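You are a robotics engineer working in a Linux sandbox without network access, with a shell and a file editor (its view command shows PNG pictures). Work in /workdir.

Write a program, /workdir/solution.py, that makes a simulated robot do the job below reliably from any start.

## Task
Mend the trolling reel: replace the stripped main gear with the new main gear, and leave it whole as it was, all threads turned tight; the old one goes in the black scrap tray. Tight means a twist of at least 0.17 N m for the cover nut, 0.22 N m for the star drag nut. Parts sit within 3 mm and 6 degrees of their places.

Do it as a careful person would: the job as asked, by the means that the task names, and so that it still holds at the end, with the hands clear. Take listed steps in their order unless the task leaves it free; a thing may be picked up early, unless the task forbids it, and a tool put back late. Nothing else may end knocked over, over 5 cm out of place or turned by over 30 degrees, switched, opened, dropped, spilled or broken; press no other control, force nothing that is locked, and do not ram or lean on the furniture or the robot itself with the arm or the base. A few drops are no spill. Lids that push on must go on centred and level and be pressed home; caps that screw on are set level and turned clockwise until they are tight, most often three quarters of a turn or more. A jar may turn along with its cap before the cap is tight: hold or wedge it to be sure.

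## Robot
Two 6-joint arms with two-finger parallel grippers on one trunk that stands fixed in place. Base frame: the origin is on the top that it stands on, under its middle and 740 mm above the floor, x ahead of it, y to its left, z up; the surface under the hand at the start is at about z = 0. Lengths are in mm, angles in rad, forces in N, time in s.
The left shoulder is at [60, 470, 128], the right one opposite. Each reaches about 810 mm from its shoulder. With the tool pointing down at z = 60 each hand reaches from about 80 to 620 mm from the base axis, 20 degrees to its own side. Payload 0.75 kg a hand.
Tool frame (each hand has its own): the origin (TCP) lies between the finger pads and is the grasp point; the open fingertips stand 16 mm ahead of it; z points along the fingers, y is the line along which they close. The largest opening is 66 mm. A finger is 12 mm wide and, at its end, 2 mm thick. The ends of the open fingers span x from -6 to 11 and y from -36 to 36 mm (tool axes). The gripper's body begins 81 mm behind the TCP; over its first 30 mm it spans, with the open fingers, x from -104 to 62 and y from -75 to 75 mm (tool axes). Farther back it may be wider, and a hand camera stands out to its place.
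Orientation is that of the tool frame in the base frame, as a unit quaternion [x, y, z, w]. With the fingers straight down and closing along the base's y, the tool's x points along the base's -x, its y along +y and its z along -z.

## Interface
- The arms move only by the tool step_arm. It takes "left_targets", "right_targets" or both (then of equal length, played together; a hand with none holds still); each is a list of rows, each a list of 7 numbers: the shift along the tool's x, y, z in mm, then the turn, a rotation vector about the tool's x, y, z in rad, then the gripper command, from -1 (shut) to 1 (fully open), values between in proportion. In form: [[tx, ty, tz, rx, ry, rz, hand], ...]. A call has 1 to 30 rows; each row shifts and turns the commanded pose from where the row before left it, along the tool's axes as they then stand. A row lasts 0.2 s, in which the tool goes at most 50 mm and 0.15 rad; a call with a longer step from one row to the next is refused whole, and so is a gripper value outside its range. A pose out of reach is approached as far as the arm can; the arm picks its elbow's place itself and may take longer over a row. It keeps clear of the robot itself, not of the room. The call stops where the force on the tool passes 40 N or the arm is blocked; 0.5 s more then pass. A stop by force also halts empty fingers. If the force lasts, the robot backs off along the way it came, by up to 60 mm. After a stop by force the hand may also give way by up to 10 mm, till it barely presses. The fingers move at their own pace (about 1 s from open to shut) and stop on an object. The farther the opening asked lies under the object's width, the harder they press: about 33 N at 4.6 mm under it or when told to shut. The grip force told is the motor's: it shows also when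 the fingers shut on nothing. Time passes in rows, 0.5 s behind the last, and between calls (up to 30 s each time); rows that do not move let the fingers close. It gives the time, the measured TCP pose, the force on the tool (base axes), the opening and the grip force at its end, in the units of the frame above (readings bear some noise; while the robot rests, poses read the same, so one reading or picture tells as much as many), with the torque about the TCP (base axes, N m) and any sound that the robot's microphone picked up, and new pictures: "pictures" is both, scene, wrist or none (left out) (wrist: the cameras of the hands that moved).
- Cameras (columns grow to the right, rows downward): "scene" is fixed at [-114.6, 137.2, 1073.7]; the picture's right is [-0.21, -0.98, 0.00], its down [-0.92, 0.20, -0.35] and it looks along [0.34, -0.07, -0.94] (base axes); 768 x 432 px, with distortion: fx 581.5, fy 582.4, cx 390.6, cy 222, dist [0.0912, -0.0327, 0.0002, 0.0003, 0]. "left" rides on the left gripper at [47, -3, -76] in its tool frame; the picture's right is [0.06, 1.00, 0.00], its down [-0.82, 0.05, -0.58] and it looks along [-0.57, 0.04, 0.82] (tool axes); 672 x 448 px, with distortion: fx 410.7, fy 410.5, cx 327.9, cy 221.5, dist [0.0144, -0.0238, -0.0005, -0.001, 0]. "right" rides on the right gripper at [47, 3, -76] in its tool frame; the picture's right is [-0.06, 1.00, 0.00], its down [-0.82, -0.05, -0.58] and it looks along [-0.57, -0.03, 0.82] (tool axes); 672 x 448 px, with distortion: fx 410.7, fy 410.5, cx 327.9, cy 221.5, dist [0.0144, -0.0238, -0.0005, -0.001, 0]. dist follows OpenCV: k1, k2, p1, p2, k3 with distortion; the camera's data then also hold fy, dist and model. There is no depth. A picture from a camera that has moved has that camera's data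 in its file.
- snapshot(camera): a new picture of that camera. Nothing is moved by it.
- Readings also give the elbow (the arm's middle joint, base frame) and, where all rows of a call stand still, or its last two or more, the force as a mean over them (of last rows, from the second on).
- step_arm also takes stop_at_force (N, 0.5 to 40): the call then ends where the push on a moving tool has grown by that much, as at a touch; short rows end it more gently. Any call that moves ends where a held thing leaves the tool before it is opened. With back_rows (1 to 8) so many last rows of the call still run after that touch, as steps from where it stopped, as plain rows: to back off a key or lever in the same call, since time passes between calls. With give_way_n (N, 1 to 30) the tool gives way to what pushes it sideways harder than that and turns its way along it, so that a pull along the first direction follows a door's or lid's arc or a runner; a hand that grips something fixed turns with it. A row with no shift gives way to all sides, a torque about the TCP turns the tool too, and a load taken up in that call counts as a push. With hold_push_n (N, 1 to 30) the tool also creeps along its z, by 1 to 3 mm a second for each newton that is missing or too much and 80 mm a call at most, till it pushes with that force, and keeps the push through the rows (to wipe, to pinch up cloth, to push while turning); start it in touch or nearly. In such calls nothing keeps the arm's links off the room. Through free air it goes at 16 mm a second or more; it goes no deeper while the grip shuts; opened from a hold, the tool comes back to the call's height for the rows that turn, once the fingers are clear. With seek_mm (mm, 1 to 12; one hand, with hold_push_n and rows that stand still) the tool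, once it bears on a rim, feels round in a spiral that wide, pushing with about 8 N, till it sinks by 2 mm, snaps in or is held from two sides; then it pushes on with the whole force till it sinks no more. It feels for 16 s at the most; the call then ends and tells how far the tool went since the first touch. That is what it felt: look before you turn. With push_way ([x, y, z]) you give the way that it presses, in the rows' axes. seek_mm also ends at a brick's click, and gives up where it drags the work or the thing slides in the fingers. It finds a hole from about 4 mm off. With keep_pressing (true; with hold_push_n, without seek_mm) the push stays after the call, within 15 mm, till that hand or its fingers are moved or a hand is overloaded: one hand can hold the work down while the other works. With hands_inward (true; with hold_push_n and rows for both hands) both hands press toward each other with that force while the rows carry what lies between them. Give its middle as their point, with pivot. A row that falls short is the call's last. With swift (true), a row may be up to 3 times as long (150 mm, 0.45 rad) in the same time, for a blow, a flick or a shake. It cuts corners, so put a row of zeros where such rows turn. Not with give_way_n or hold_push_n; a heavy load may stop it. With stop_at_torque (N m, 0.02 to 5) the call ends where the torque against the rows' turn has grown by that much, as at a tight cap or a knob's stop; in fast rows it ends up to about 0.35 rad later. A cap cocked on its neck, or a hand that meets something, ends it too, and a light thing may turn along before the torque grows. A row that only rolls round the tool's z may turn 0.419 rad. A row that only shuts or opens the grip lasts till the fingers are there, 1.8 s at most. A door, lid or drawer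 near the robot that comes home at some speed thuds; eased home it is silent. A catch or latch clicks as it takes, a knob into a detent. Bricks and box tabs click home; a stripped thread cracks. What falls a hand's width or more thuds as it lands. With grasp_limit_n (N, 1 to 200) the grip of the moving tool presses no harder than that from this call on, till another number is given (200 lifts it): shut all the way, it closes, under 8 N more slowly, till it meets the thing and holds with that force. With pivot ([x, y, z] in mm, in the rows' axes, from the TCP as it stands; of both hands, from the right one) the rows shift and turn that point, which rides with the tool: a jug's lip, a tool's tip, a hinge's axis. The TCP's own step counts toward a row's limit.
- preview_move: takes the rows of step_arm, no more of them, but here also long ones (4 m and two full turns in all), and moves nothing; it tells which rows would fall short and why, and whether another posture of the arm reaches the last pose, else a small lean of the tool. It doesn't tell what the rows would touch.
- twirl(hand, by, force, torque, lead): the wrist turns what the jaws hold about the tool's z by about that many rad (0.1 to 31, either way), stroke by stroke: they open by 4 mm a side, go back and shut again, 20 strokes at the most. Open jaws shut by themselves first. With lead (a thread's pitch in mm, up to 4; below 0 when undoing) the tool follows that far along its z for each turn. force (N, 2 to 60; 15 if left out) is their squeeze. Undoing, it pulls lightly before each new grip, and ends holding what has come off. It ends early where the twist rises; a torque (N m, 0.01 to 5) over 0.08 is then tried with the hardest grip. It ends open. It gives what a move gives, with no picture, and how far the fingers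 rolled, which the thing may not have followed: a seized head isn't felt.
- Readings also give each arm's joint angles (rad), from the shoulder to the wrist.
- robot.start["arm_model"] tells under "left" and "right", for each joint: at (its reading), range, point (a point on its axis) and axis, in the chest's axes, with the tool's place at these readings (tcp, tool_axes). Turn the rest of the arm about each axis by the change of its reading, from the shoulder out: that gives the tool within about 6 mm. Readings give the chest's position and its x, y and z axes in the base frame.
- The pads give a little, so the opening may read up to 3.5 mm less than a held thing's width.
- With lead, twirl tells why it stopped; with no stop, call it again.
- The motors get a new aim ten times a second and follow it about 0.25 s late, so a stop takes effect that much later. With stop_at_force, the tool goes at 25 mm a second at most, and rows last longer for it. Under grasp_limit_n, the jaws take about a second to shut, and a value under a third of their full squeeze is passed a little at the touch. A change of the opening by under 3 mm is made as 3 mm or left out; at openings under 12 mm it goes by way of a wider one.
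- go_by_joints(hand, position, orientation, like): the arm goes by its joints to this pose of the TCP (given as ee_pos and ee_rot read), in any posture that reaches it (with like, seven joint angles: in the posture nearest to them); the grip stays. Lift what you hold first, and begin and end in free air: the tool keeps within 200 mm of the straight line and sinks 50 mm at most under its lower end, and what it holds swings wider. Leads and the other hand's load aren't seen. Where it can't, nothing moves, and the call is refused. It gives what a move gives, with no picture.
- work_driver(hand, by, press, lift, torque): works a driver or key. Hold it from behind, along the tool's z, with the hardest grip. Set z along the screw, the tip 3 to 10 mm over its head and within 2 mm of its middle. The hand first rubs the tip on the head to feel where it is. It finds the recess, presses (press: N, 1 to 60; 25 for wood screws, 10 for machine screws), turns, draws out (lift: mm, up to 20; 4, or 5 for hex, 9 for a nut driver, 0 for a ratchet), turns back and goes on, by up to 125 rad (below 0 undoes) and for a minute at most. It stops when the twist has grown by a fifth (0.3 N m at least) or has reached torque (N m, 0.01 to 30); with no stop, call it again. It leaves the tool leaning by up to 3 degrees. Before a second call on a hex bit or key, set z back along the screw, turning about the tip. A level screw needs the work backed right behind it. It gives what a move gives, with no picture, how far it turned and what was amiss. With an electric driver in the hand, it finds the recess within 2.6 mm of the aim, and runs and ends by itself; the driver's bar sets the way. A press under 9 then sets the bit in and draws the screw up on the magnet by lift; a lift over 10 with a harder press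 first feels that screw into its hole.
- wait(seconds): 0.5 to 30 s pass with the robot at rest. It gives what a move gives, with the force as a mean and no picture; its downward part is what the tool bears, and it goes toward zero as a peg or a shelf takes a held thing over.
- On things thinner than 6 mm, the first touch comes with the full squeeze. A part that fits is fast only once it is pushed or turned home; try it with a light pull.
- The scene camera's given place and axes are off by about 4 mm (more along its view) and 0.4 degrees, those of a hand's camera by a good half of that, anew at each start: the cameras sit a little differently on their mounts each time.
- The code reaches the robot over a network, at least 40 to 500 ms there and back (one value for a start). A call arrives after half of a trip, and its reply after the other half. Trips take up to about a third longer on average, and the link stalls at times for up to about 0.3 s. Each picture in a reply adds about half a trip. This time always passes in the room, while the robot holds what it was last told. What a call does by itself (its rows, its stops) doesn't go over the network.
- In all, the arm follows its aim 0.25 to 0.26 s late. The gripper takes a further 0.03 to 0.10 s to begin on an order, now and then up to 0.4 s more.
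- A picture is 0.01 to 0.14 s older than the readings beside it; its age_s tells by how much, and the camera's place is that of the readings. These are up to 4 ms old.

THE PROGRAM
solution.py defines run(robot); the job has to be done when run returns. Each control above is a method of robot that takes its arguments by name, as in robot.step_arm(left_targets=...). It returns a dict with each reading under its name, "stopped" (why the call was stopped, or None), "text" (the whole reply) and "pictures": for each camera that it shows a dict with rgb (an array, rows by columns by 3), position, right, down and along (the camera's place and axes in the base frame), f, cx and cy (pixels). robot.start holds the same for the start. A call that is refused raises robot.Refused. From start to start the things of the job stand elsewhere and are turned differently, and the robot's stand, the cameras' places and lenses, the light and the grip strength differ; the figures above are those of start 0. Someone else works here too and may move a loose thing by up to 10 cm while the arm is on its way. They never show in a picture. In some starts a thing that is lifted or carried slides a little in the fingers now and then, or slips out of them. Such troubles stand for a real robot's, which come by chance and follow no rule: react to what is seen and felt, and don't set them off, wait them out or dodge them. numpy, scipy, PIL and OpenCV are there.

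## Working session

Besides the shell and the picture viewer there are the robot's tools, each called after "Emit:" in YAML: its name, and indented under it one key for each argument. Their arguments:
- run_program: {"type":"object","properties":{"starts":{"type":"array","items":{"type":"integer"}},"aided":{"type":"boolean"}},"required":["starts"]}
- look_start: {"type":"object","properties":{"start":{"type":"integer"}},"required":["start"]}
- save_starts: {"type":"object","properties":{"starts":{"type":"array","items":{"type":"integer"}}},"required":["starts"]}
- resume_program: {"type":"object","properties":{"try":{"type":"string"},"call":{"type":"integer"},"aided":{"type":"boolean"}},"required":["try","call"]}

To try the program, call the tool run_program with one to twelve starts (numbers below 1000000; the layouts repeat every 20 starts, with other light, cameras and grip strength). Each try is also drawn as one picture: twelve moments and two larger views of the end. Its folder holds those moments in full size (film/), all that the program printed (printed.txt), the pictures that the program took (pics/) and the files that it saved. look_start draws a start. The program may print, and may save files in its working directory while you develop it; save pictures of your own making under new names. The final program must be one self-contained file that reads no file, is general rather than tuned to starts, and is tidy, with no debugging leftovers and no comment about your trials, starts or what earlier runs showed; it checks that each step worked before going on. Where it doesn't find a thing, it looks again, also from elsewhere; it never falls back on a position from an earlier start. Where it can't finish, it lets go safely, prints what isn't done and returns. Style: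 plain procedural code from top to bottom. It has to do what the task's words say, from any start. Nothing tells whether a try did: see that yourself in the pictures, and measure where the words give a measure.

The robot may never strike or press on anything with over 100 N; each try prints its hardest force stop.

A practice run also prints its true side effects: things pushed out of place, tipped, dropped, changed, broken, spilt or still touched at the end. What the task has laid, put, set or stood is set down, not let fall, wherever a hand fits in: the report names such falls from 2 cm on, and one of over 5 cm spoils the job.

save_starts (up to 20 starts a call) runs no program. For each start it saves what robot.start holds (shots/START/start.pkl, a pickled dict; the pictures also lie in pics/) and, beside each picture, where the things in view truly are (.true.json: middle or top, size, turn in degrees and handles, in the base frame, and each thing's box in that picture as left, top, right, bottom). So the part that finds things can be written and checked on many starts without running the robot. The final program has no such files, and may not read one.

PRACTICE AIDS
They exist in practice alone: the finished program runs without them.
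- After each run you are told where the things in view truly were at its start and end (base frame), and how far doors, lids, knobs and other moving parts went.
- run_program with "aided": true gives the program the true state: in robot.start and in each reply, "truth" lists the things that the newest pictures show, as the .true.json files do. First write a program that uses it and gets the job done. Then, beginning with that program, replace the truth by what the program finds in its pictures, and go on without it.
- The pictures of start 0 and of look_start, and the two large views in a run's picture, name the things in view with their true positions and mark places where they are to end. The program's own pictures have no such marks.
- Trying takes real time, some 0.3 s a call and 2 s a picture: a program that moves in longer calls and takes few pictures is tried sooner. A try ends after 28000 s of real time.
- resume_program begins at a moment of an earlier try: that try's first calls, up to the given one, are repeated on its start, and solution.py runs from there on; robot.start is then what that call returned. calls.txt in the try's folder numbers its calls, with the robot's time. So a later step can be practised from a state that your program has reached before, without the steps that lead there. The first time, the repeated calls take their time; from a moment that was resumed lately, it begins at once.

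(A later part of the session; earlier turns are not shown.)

View /workdir/v/a.png

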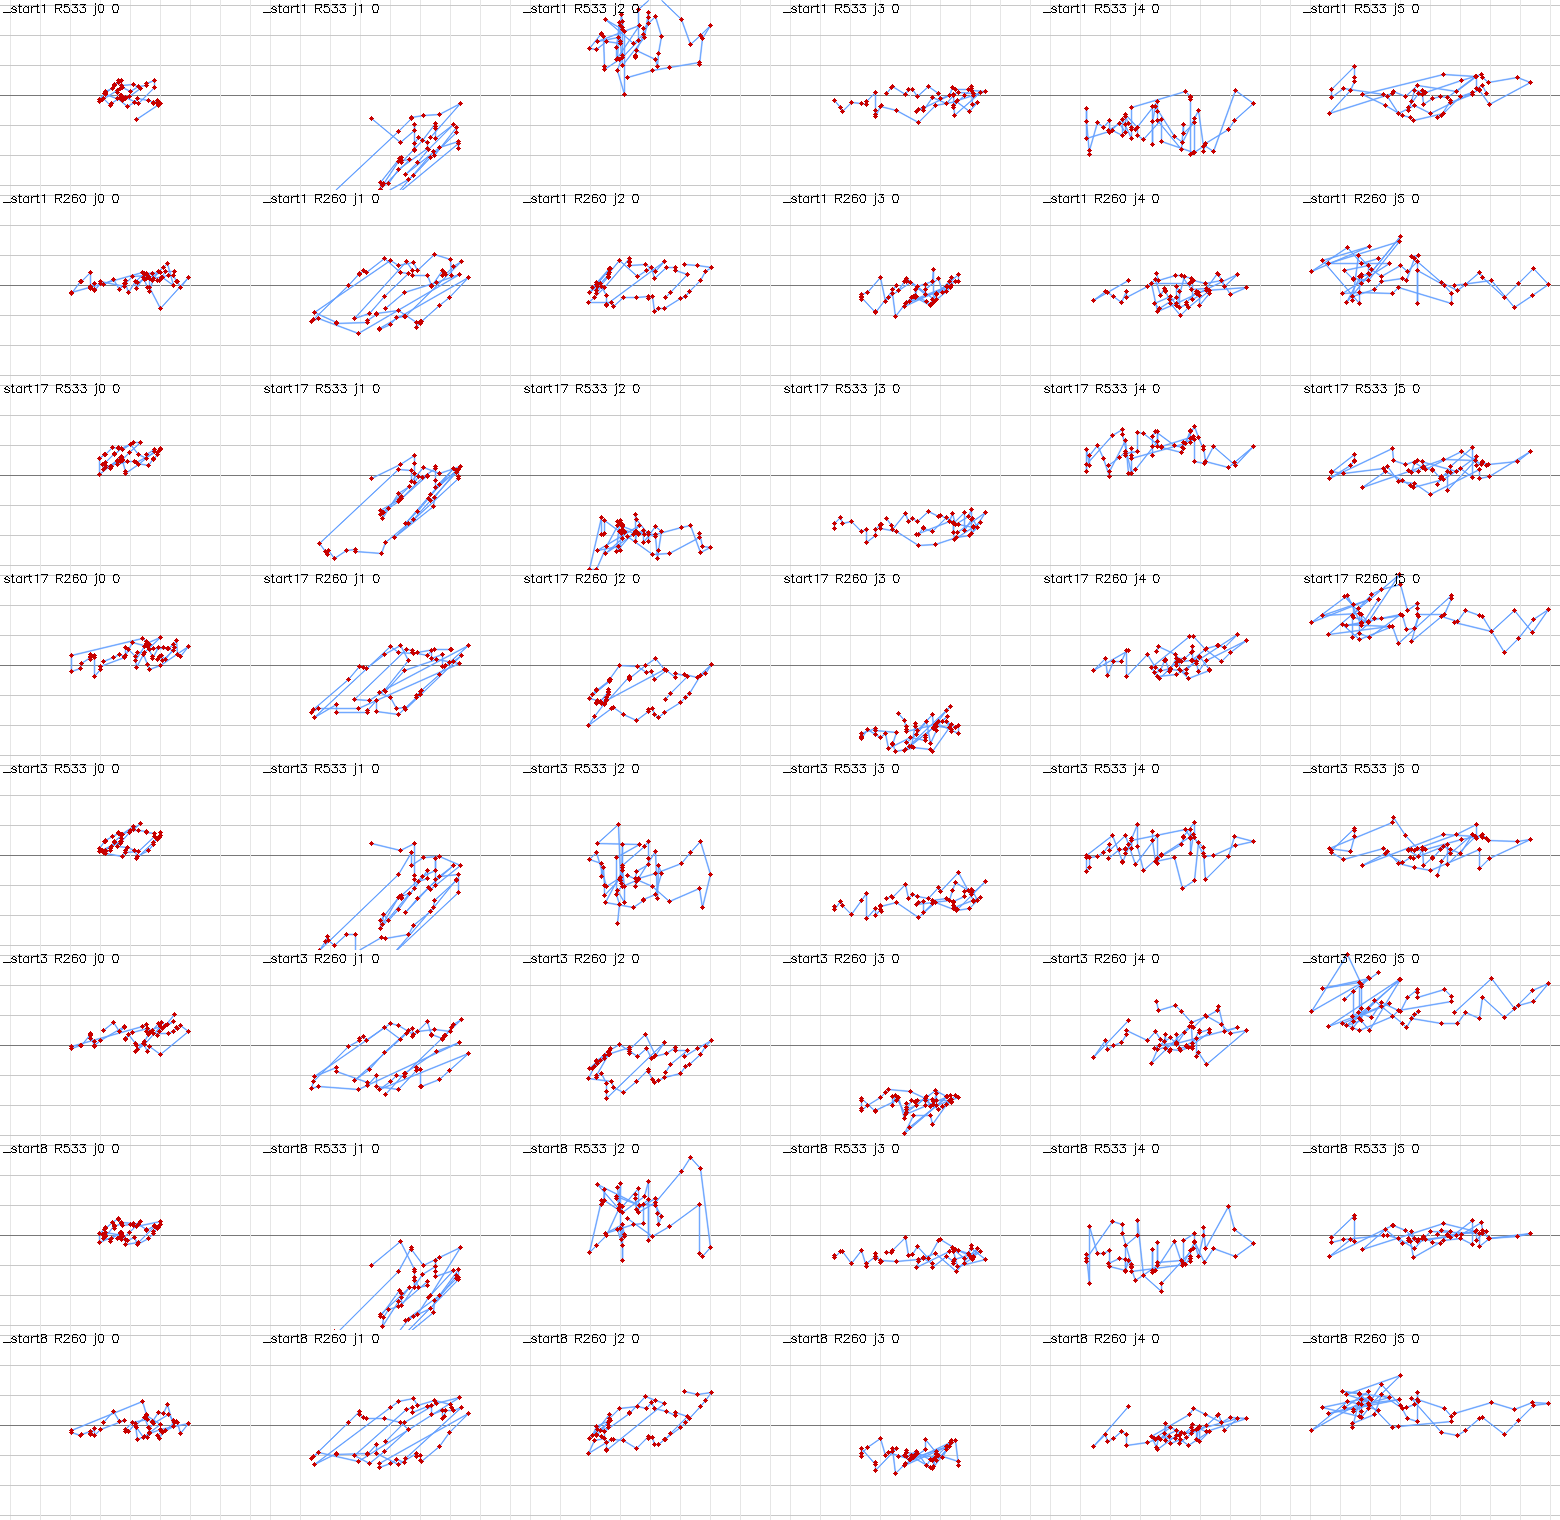

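```bash
cd /workdir/dev && ls -la && wc -l *.py && cat b.sh lg.sh && cat geo.py
```

```text
total 184
drwxr-xr-x 3 agent agent  4096 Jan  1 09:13 .
drwxr-xr-x 9 agent agent  4096 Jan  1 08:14 ..
-rwxr-xr-x 1 agent agent   175 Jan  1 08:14 b.sh
-rwxr-xr-x 1 agent agent   127 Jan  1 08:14 build.sh
-rw-r--r-- 1 agent agent  2861 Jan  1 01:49 bundle.py
-rwxr-xr-x 1 agent agent   316 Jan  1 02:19 ck.sh
-rw-r--r-- 1 agent agent  8336 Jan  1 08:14 ctl.py
-rw-r--r-- 1 agent agent  2110 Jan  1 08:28 f1.py
-rw-r--r-- 1 agent agent  1226 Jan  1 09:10 f2.py
-rw-r--r-- 1 agent agent  1017 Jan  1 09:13 f3.py
-rw-r--r-- 1 agent agent  7726 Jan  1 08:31 geo.py
-rw-r--r-- 1 agent agent  1163 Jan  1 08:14 hand.py
-rw-r--r-- 1 agent agent  2757 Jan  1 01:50 handeye.pkl
-rw-r--r-- 1 agent agent  2494 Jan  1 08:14 harness.py
-rw-r--r-- 1 agent agent  1697 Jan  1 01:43 kin.py
-rwxr-xr-x 1 agent agent   285 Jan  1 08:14 lg.sh
-rw-r--r-- 1 agent agent  1046 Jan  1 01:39 mont.py
drwxr-xr-x 2 agent agent  4096 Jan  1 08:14 old
-rw-r--r-- 1 agent agent  1880 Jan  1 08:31 parts.py
-rw-r--r-- 1 agent agent 17386 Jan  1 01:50 poses0.pkl
-rw-r--r-- 1 agent agent 18395 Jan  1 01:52 poses1.pkl
-rw-r--r-- 1 agent agent 18395 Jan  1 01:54 poses2.pkl
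-rw-r--r-- 1 agent agent  3474 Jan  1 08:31 see.py
-rw-r--r-- 1 agent agent  1879 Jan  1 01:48 util.py
-rw-r--r-- 1 agent agent  1501 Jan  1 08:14 vw.py
-rw-r--r-- 1 agent agent 11068 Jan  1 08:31 work.py
-rw-r--r-- 1 agent agent   989 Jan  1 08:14 y1.py
-rw-r--r-- 1 agent agent  2241 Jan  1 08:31 y2.py
-rw-r--r-- 1 agent agent   996 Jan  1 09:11 y3.py
   45 bundle.py
  211 ctl.py
   21 f1.py
   15 f2.py
   17 f3.py
  192 geo.py
   26 hand.py
   40 harness.py
   38 kin.py
   17 mont.py
   25 parts.py
   79 see.py
   36 util.py
   24 vw.py
  297 work.py
   14 y1.py
   32 y2.py
   13 y3.py
 1142 total
#!/bin/bash
cd /workdir/dev; ./build.sh geo.py kin.py hand.py parts.py ctl.py see.py work.py harness.py $1; [ -n "$2" ] && ./ck.sh $2 $3; python3 -m py_compile ../solution.py
#!/bin/bash
cd /workdir; d=runs/$1; [ -n "$1" -a -d "$d" ] || d=$(ls -d runs/$1* | tail -1)
sed -e "s/stops so far.*//" -e 's/(the readings are from after the stop); //' -e 's/the commanded pose is now the measured one/REBASED/' -e 's/  */ /g' -e 's/\[ /[/g' -e 's/ \]/]/g' $d/log.txt
import numpy as np, cv2
from scipy.spatial import ConvexHull
from scipy.spatial.transform import Rotation as Rot


def frame(p=(0, 0, 0), yaw=0.0):
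    T = np.eye(4)
    T[:2, :2] = [[np.cos(yaw), -np.sin(yaw)], [np.sin(yaw), np.cos(yaw)]]
    T[:3, 3] = p
    return T


def twist(v):
    T = np.eye(4)
    T[:3, :3] = Rot.from_rotvec(v[3:]).as_matrix()
    T[:3, 3] = v[:3]
    return T


def untwist(T):
    return np.r_[T[:3, 3], Rot.from_matrix(T[:3, :3]).as_rotvec()]


inv = np.linalg.inv


def apply(T, p):
    return np.asarray(p, float) @ T[:3, :3].T + T[:3, 3]


def ring(r, z, x=0.0, y=0.0, n=48):
    a = np.arange(n) * 2 * np.pi / n
    return np.c_[x + r * np.cos(a), y + r * np.sin(a), np.full(n, float(z))]


def solid(points, spacing=1.5, seen=True):
    points = np.asarray(points, float)
    hull = ConvexHull(points)
    eq = hull.equations
    rows = []
    for f, corners in enumerate(hull.simplices):
        for k, g in enumerate(hull.neighbors[f]):
            if seen and g > f and eq[f, :3] @ eq[g, :3] < 0.99999:
                a, b = points[np.delete(corners, k)]
                length = np.linalg.norm(b - a)
                n = max(1, round(length / spacing))
                for s in (np.arange(n) + 0.5) / n:
                    rows.append(np.r_[a + s * (b - a), (b - a) / n, eq[f, :3], eq[g, :3], eq[f, :3] @ eq[g, :3] < 0.8])
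    middle = (points.max(0) + points.min(0)) / 2
    return dict(points=points[hull.vertices], planes=np.unique(eq.round(6), axis=0), edges=np.reshape(rows, (-1, 13)),
                middle=middle, radius=np.linalg.norm(points - middle, axis=1).max())


def lathe(profile, x=0.0, y=0.0, **options):
    return solid(np.vstack([ring(r, z, x, y) for r, z in profile]), **options)


def prism(outline, z0, z1, **options):
    return solid([(x, y, z) for x, y in outline for z in (z0, z1)], **options)


def box(x0, x1, y0, y1, z0, z1, **options):
    return prism([(x0, y0), (x1, y0), (x1, y1), (x0, y1)], z0, z1, **options)


def mark(r, z, x=0.0, y=0.0, up=1):
    p = ring(r, z, x, y, 32)
    step = (np.roll(p, -1, 0) - np.roll(p, 1, 0)) / 2
    return dict(points=p, planes=None, edges=np.c_[p, step, np.tile([0, 0, up, 0, 0, up, 1], (32, 1))])


def project(cam, p):
    z = np.maximum(p[:, 2], 1.0)
    x, y = p[:, 0] / z, p[:, 1] / z
    k1, k2, p1, p2, k3 = cam['dist']
    r2 = np.minimum(x * x + y * y, 1.3)
    s = 1 + r2 * (k1 + r2 * (k2 + r2 * k3))
    return np.c_[cam['f'] * (x * s + 2 * p1 * x * y + p2 * (r2 + 2 * x * x)) + cam['cx'],
                 cam['fy'] * (y * s + p1 * (r2 + 2 * y * y) + 2 * p2 * x * y) + cam['cy']]


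def rays(cam, uv):
    K = np.array([[cam['f'], 0, cam['cx']], [0, cam['fy'], cam['cy']], [0, 0, 1]])
    xy = cv2.undistortPoints(np.reshape(uv, (-1, 1, 2)).astype(float), K, np.asarray(cam['dist'], float))[:, 0]
    return np.c_[xy, np.ones(len(xy))]


def camera_pose(pic):
    T = np.eye(4)
    T[:3, :3] = Rot.from_matrix(np.c_[pic['right'], pic['down'], pic['along']]).as_matrix()
    T[:3, 3] = pic['position']
    return T


def depth_along(items, d, shrink=0.0):
    """items: (solids, pose in the camera's frame). Least multiple of each ray d at which it meets a solid."""
    best = np.full(len(d), np.inf)
    for solids, T in items:
        eye, way = inv(T)[:3, 3], d @ T[:3, :3]
        unit = way / np.linalg.norm(way, axis=1, keepdims=True)
        for s in solids:
            if s['planes'] is None:
                continue
            off = s['middle'] - eye
            near = np.flatnonzero(off @ off - np.maximum(unit @ off, 0) ** 2 < s['radius'] ** 2)
            gap = -(s['planes'][:, :3] @ eye + s['planes'][:, 3]) - shrink
            rate = way[near] @ s['planes'][:, :3].T
            t = gap / np.where(np.abs(rate) < 1e-9, 1e-9, rate)
            enter = np.where(rate < -1e-9, t, 0).max(1, initial=0)
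            leave = np.where(rate >= -1e-9, t, np.inf).min(1, initial=np.inf)
            best[near] = np.minimum(best[near], np.where(enter < leave, enter, np.inf))
    return best


def visible_edges(cam, solids, T, others=(), margin=3):
    """Points and steps (own frame) of the edges of solids at T that the camera sees."""
    e = np.vstack([s['edges'] for s in solids])
    view = inv(T)[:3, 3] - e[:, :3]
    a, b = (view * e[:, 6:9]).sum(1) > 0, (view * e[:, 9:12]).sum(1) > 0
    e = e[(a != b) | (a & (e[:, 12] > 0))]
    p = apply(T, e[:, :3])
    uv = project(cam, p)
    H, W = cam['rgb'].shape[:2]
    keep = (p[:, 2] > 20) & (uv > margin).all(1) & (uv < (W - 1 - margin, H - 1 - margin)).all(1)
    e, p = e[keep], p[keep]
    keep = depth_along([(solids, T), *others], p, 0.12) > 1
    return e[keep, :3], e[keep, 3:6]


def edge_image(cam):
    if 'edge' not in cam:
        cam['edge'] = cv2.GaussianBlur(np.log(cam['rgb'].astype(np.float32) + 25), (0, 0), 0.7)
    return cam['edge']


def edge_peaks(cam, uv, normal, reach):
    """Offsets along each normal at which the picture has an edge running the same way, and their strengths (0 to 1)."""
    s = np.arange(-reach - 2, reach + 3, dtype=np.float32)
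    along = normal[:, ::-1] * (1, -1)
    grid = (uv[:, None, None] + s[None, None, :, None] * normal[:, None, None]
            + np.array([-1.5, 0, 1.5])[None, :, None, None] * along[:, None, None]).astype(np.float32)
    values = cv2.remap(edge_image(cam), grid.reshape(len(uv), -1, 2), None, cv2.INTER_LINEAR,
                       borderMode=cv2.BORDER_REPLICATE).reshape(len(uv), 3, len(s), 3)
    line = values.mean(1)
    g = np.linalg.norm(line[:, 2:] - line[:, :-2], axis=2) / 2
    cross = np.linalg.norm(values[:, 2, 2:-2] - values[:, 0, 2:-2], axis=2) / 3
    a, b, c = g[:, :-2], g[:, 1:-1], g[:, 2:]
    offset = s[2:-2] + np.clip(0.5 * (a - c) / np.minimum(a - 2 * b + c, -1e-6), -0.5, 0.5)
    strength = ((b >= a) & (b > c)) * b ** 4 / (b ** 4 + 0.035 ** 4) * (0.5 + 0.5 * np.minimum(b / 0.2, 1)) / (1 + (cross / (0.45 * b + 1e-6)) ** 4)
    return offset, strength


def image_normals(cam, p, step):
    uv = project(cam, p)
    t = project(cam, p + step) - uv
    length = np.linalg.norm(t, axis=1) + 1e-9
    return uv, t[:, ::-1] * (-1, 1) / length[:, None], np.minimum(length / 5, 1)


def edge_misses(cam, p, step, sigma):
    """For edge points p (camera frame): normals, the way to the picture's edge in px, and weights."""
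    uv, normal, share = image_normals(cam, p, step)
    offset, strength = edge_peaks(cam, uv, normal, int(2.5 * sigma) + 2)
    w = strength * np.exp(-0.5 * (offset / sigma) ** 2)
    total = w.sum(1) + 1e-9
    return uv, normal, (w * offset).sum(1) / total, share * total / (total + 0.15), share


def pixel_jacobian(cam, p, normal):
    """Change of the picture's position along the normal for a shift of p (camera frame)."""
    n = normal * (cam['f'], cam['fy']) / p[:, 2:]
    return np.c_[n, -(n * p[:, :2]).sum(1) / p[:, 2]]


def fit_pose(cam, solids, T, sigmas, spread, others=(), prior=None):
    """Pose of solids in the camera's frame, from T on. spread: how far it may be off (own axes, mm and rad)."""
    prior = T if prior is None else prior
    stiff = np.diag(1 / np.square(spread))
    H = stiff
    for k, sigma in enumerate(sigmas):
        if k % 3 == 0:
            own, step = visible_edges(cam, solids, T, others)
            if len(own) < 5:
                return T, 0.0, H
        p = apply(T, own)
        _, normal, miss, w, share = edge_misses(cam, p, step @ T[:3, :3].T, sigma)
        g = pixel_jacobian(cam, p, normal) @ T[:3, :3]
        J = np.c_[g, np.cross(own, g)]
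        Jw = J.T * (w / max(1.5, sigma) ** 2)
        H = Jw @ J + stiff
        T = T @ twist(np.linalg.solve(H, Jw @ miss - stiff @ untwist(inv(prior) @ T)))
    return T, w.sum() / share.sum(), H
```

```bash
cd /workdir/dev && cat kin.py hand.py parts.py ctl.py
```

```text
import numpy as np
from geo import *
JOINTS = [0, 1, 3, 4, 5, 6]

def chain_of(start, side):
    m = start['arm_model'][side]
    chest = np.eye(4)
    chest[:3, :3], chest[:3, 3] = np.transpose(start['chest axes']), start['chest position']
    tool = np.eye(4)
    tool[:3, :3], tool[:3, 3] = Rot.from_matrix(np.transpose(m['tool_axes'])).as_matrix(), m['tcp']
    axes = np.array(m['axis'])[JOINTS] @ chest[:3, :3].T
    return dict(at=np.array(m['at'])[JOINTS], range=np.array(m['range'])[JOINTS], tool=chest @ tool,
                points=apply(chest, np.array(m['point'])[JOINTS]), axes=axes / np.linalg.norm(axes, axis=1, keepdims=True))

def forward(chain, q):
    """The tool's pose at the joint angles q, and its Jacobian (shift of the TCP, turn) in the base frame."""
    T, points, axes = np.eye(4), [], []
    for point, axis, R in zip(chain['points'], chain['axes'], Rot.from_rotvec(chain['axes'] * (q - chain['at'])[:, None]).as_matrix()):
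        points.append(apply(T, point))
        axes.append(T[:3, :3] @ axis)
        step = np.eye(4)
        step[:3, :3], step[:3, 3] = R, point - R @ point
        T = T @ step
    T = T @ chain['tool']
    return T, np.c_[np.cross(axes, T[:3, 3] - np.array(points)), axes].T

def gap(A, B):
    """Shift and turn, in the base frame, that take pose A to pose B."""
    return np.r_[B[:3, 3] - A[:3, 3], Rot.from_matrix(B[:3, :3] @ A[:3, :3].T).as_rotvec()]

def inverse(chain, T, q):
    for _ in range(40):
        now, J = forward(chain, q)
        step = np.linalg.lstsq(J, gap(now, T), rcond=None)[0]
        q = q + step * min(1, 0.4 / (np.abs(step).max() + 1e-12))
        if np.abs(step).max() < 1e-6:
            break
    return q
from geo import *

def finger(s):
    tip = [(x, s * y, 16.0) for x in (-0.3, 9.7) for y in (-0.1, 1.47)]
    edge = solid(tip + [(15.8, s * 2.75, -12.35), (-10.65, s * 2.75, -12.35), (15.2, s * 14.1, -12.35), (-8.6, s * 14.1, -12.35)], 1.0)
    e = edge['edges']
    edge['edges'] = e[(e[:, 2] > -11) & ~((e[:, 0] > 8.4) & (e[:, 2] < 15) & (np.abs(e[:, 4]) < 0.2 * np.abs(e[:, 5])))]
    blade = solid([(x, s * y, 16.6) for x in (-1.0, 10.4) for y in (-0.6, 2.2)]
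                  + [(31.4, s * 6, -55), (-26.6, s * 6, -55), (25.4, s * 34, -55), (-22.6, s * 34, -55)], seen=False)
    root = solid([(x, s * y, z) for x, z in ((32.4, -52), (37.4, -59), (37.4, -72), (11.4, -72), (11.4, -52)) for y in (4, 27)], seen=False)
    return [edge], [blade, root]

FINGERS = {s: finger(s) for s in (1, -1)}

def finger_items(T, width):
    return [(FINGERS[s][1], T @ frame((0, s * width / 2, 0))) for s in (1, -1)]

def fingertips(width):
    out = []
    for s in (1, -1):
        piece = dict(FINGERS[s][0][0], planes=None)
        piece['edges'] = piece['edges'] + np.r_[0, s * width / 2, np.zeros(11)]
        out.append(piece)
    return out

TIP, PAD = 17.7, 3.7
from geo import *

def egg(z, grow=0.0):
    return np.vstack([ring(52.2 + grow, z, -40, n=64), ring(36.2 + grow, z, 0, n=64)])

def knob(x):
    return lathe([(8.6, 10), (10, 14.7), (10, 31.9), (7.1, 35.9)], x)

STAR_ARM = [(x, s * y, z) for x, y in ((0, 5.6), (26.1, 3.3), (28, 0.1)) for s in (1, -1) for z in (1.8, 11.2)]
GEAR = [lathe([(25.5, 0), (25.5, 8)], seen=False), lathe([(11, 8), (11, 18)]), mark(5.7, 18.05)]
SHAPES = dict(
    body=[box(-130, 70, -75, 75, 0, 21.1, spacing=3), box(-118, -99, -25.7, 25.7, 21.1, 71.1, spacing=3),
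          solid(np.vstack([egg(84.5), egg(92)]), spacing=2), lathe([(51.4, 21.1), (51.4, 31.7)], -40), lathe([(42, 31.7), (42, 84.5)], -40, seen=False),
          lathe([(3, 170), (3, 190), (1.9, 192)]), lathe([(3.95, 92), (3.95, 170)]), lathe([(2.9, 108), (2.9, 142.6), (2.1, 143.8)], -40),
          lathe([(12, 92), (12, 108)], -40, seen=False)],
    old=GEAR, new=GEAR,
    drum=[lathe([(19, 0), (19, 10)]), mark(5.7, 10.05), mark(5.7, -0.05, up=-1)],
    cover=[solid(np.vstack([egg(0), egg(38)]), spacing=2), lathe([(21, 38), (21, 50)]), mark(4.8, 50.05), mark(4.1, 38.05, -40)],
    nut=[lathe([(7.6, 0), (7.6, 15)]), lathe([(12, 15), (12, 25)]), mark(3.2, 25.05), mark(3.2, -0.05, up=-1)],
    sleeve=[lathe([(9, 0), (9, 16)]), mark(4.85, 16.05), mark(4.85, -0.05, up=-1)],
    star=[solid(apply(frame(yaw=k * np.pi / 3), STAR_ARM)) for k in range(6)] + [lathe([(12, 0), (12, 12)]), mark(4.1, 12.05)],
    crank=[knob(46.5), knob(-46.5), solid(np.vstack([ring(r, z, x) for z in (0.9, 9.6) for r, x in ((11.2, 0), (7.1, 48.2), (7.1, -48.2))])), mark(4.3, 9.65)],
    cap=[lathe([(9.5, 0), (9.5, 14.4), (9.2, 16.5), (2, 18)])])
SEATS = dict(body=(0, 0, 0), old=(0, 0, 96), new=(0, 0, 96), drum=(0, 0, 114), cover=(0, 0, 92), nut=(-40, 0, 130), sleeve=(0, 0, 142),
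             star=(0, 0, 158), crank=(0, 0, 170), cap=(0, 0, 180))
from geo import *
from kin import *
from hand import *
from parts import *

DOWN = np.diag([-1.0, 1, -1, 1])
OPEN = 66.0


class Trouble(Exception):
    pass


def down(p, heading):
    return frame(p, heading) @ DOWN


def heading_of(T):
    return np.arctan2(-T[0, 1], T[1, 1])


def wrap(angle, period=2 * np.pi):
    return (angle + period / 2) % period - period / 2


def note(arm, reply):
    side = arm['side']
    arm['read'] = np.eye(4)
    arm['read'][:3, :3], arm['read'][:3, 3] = Rot.from_quat(reply[side + '_ee_rot']).as_matrix(), reply[side + '_ee_pos']
    arm['q'] = inverse(arm['chain'], arm['read'], np.array(reply[side + '_joint angles'])[JOINTS])
    arm['width'] = reply[side + '_grip_width']
    arm['force'], arm['torque'] = np.array(reply[side + '_wrist_force']), np.array(reply[side + '_wrist_torque'])
    arm['stopped'], arm['text'] = reply['stopped'], reply['text']


def new_arm(robot, side):
    arm = dict(side=side, chain=chain_of(robot.start, side), errors=np.zeros(12), grip=OPEN, held=None,
               doubt=np.diag(np.r_[[0.025] * 6, .5, .5, 2, .004, .004, .004, 10, 10, 1, .1] ** 2),
               droop=np.array([0, -0.012, -0.002, 0, 0, 0]), trim=np.zeros(6), slack=0.008, way=1)
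    note(arm, robot.start)
    arm['aim'], arm['goal'], arm['shoulder'] = arm['read'], arm['q'], arm['chain']['points'][1]
    cam = dict(robot.start['pictures'][side])
    given = inv(camera_pose(cam)) @ arm['read']
    tool, score, _ = fit_pose(cam, fingertips(arm['width']), given, [16, 12, 10, 8, 6, 4, 3, 2, 1.5, 1, 1], [3, 3, 3, .003, .003, .003])
    dbg('mount', side, round(score, 2), untwist(inv(given) @ tool))
    arm['mount'], arm['given mount'] = inv(tool), inv(given)
    return arm


def true_pose(arm, q=None, errors=None):
    errors = arm['errors'] if errors is None else errors
    return forward(arm['chain'], (arm['q'] if q is None else q) + errors[:6])[0] @ twist(errors[6:])


def wanted(arm):
    return true_pose(arm, arm['goal'])


def joints_for(arm, T, near):
    """The angles that the motors read when the tool truly is at T."""
    return inverse(arm['chain'], T @ inv(twist(arm['errors'][6:])), near + arm['errors'][:6]) - arm['errors'][:6]


def bearing(arm, p):
    return np.arctan2(p[1] - arm['shoulder'][1], p[0] - arm['shoulder'][0])


def posture(arm, T):
    """Joint angles for T with the elbow up, or None where the arm can't take that pose with ease."""
    way = bearing(arm, T[:3, 3] - 200 * T[:3, 2])
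    q = joints_for(arm, T, np.array([way, 0.1, 1.4, 0, 1.6, wrap(way - heading_of(T))]))
    q[5] = wrap(q[5])
    low, high = arm['chain']['range'].T
    if np.abs(gap(true_pose(arm, q), T)).max() < 0.01 and (q > low + 0.12).all() and (q < high - 0.12).all() and q[2] > 0.4:
        return q


def within_reach(arm, T):
    """T, drawn toward the shoulder as far as needed."""
    way = bearing(arm, T[:3, 3])
    for back in range(0, 300, 3):
        near = frame((-back * np.cos(way), -back * np.sin(way), 0)) @ T
        if posture(arm, near) is not None:
            return near
    raise Trouble('a pose is out of reach')


def shifted(T, step):
    out = T.copy()
    out[:3, :3] = Rot.from_rotvec(step[3:]).as_matrix() @ T[:3, :3]
    out[:3, 3] += step[:3]
    return out


def line(A, B, pace):
    step = gap(A, B)
    n = int(max(np.linalg.norm(step[:3]) / pace, np.linalg.norm(step[3:]) / 0.12)) + 1
    return [shifted(A, step * k / n) for k in range(1, n + 1)]


def play(robot, arm, aims, **options):
    """Sends the commanded poses as rows. Tells whether all of them ran."""
    rows = [[float(v) for v in (*untwist(inv(A) @ B), np.clip(arm['grip'] / 33 - 1, -1, 1))] for A, B in zip([arm['aim']] + aims, aims)]
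    for k in range(0, len(rows), 30):
        note(arm, robot.step_arm(**{arm['side'] + '_targets': rows[k:k + 30]}, **options))
        if arm['stopped'] or 'out of reach' in arm['text']:
            state('STOP', arm)
            arm['aim'], arm['goal'], arm['trim'] = arm['read'], arm['q'], np.zeros(6)
            return False
    arm['aim'] = aims[-1].copy()
    return True


def command(arm, q):
    return forward(arm['chain'], q + arm['droop'] + arm['trim'] + np.eye(6)[1] * arm['way'] * arm['slack'])[0]


def anchor(robot, arm):
    """Takes the strain out of the arm and makes the commanded pose known again."""
    arm['way'], arm['goal'], arm['trim'] = 0, arm['q'], np.zeros(6)
    T = arm['aim'] = command(arm, arm['q'])
    note(arm, robot.go_by_joints(hand=arm['side'], position=T[:3, 3].tolist(), orientation=Rot.from_matrix(T[:3, :3]).as_quat().tolist(),
                                 like=np.insert(arm['q'], 2, 0).tolist()))


def follow(robot, arm, poses, **options):
    """Leads the tool through true poses, allowing for the joints' droop and the shoulder's slack."""
    aims, turning = [arm['aim']], arm['q'][1]
    for T in poses:
        q = arm['goal'] = joints_for(arm, T, arm['goal'])
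        if abs(q[1] - turning) > 0.002:
            arm['way'] = np.sign(q[1] - turning)
        turning = turning + arm['way'] * max((q[1] - turning) * arm['way'], 0)
        aim = command(arm, q)
        step = gap(aims[-1], aim)
        aims += [aim] if max(np.linalg.norm(step[:3]) / 49, np.linalg.norm(step[3:]) / 0.149) < 1 else line(aims[-1], aim, 40)
    return play(robot, arm, aims[1:], **options)


def settle(robot, arm, T, within):
    """Trims the command until the tool is at T. Tells how far off it stays."""
    for n in range(9):
        miss = np.linalg.norm(gap(true_pose(arm), T)[:3] * (1, 1, 0.5))
        if miss < within * (1 + 0.08 * n) or n == 8:
            break
        arm['trim'] = np.clip(arm['trim'] + 0.7 * (joints_for(arm, T, arm['q']) - arm['q']), -0.035, 0.035)
        follow(robot, arm, [T, T])
    dbg('settle', n, gap(true_pose(arm), T) * (1, 1, 1, 57, 57, 57))
    return miss


def move(robot, arm, T, within=None, pace=35):
    """Takes the tool to T along a straight line."""
    T = within_reach(arm, T)
    start, turn = wanted(arm)[:3, 3], posture(arm, T) - arm['goal']
    way = T[:3, 3] - start
    n = int(max(np.linalg.norm(way) / pace, np.linalg.norm(turn[[0, 3, 5]]) / 0.13)) + 1
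    poses = [true_pose(arm, arm['goal'] + turn * k / n) for k in range(n + 1)]
    for k, P in enumerate(poses):
        P[:3, 3] = start + way * k / n
    if np.linalg.norm(way) > 60:
        arm['trim'] = np.zeros(6)
    done = follow(robot, arm, poses[1:-1] + line(poses[-2], T, min(pace, 10) if within else pace))
    if done and within:
        settle(robot, arm, T, within)
    return done


def rise(robot, arm, z, pace=20):
    T = wanted(arm)
    T[2, 3] = z
    return move(robot, arm, T, pace=pace)


def lower(robot, arm, depth, step=2.5):
    """Goes down step by step, by depth at most. Tells whether the tool has come to bear on something."""
    free = arm['force'][2]
    for _ in range(int(np.ceil(depth / step))):
        z = arm['read'][2, 3]
        done = follow(robot, arm, line(wanted(arm), frame((0, 0, -step)) @ wanted(arm), 3))
        state('lower', arm)
        if not done or arm['force'][2] > max(free, 2) + 5:
            return True
        if z - arm['read'][2, 3] > 0.7 * step:
            free = arm['force'][2]
    return False


def feel_slack(robot, arm):
    """Nods the shoulder to measure how far it trails either way."""
    q, lags = arm['goal'], []
    for ends in ((0, -0.06), (-0.06, 0)):
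        play(robot, arm, [forward(arm['chain'], q + np.eye(6)[1] * a)[0] for a in np.linspace(*ends, 12)])
        lags.append(q[1] + ends[1] - arm['q'][1])
    arm['droop'][1], arm['slack'], arm['way'], arm['trim'] = np.mean(lags), max(0.4 * (lags[1] - lags[0]), 0), 1, np.zeros(6)
    dbg('slack', np.multiply(lags, 1000))


def set_grip(robot, arm, width):
    arm['grip'] = width
    play(robot, arm, [arm['aim']])


def spin(robot, arm, by, lead=0.0, step=0.4, rest=0, **options):
    """Rolls the hand about the middle of its pads and follows a thread with that lead."""
    n = int(abs(by) / step) + 1
    turns = [frame((PAD, 0, lead * by / 2 / np.pi * k / n), by * k / n) @ frame((-PAD, 0, 0)) for k in range(1, n + 1)]
    start = wanted(arm)
    for D in turns[::3] + turns[-1:]:
        arm['goal'] = joints_for(arm, start @ D, arm['goal'])
    return play(robot, arm, [arm['aim'] @ D for D in turns + turns[-1:] * rest], **options)
```

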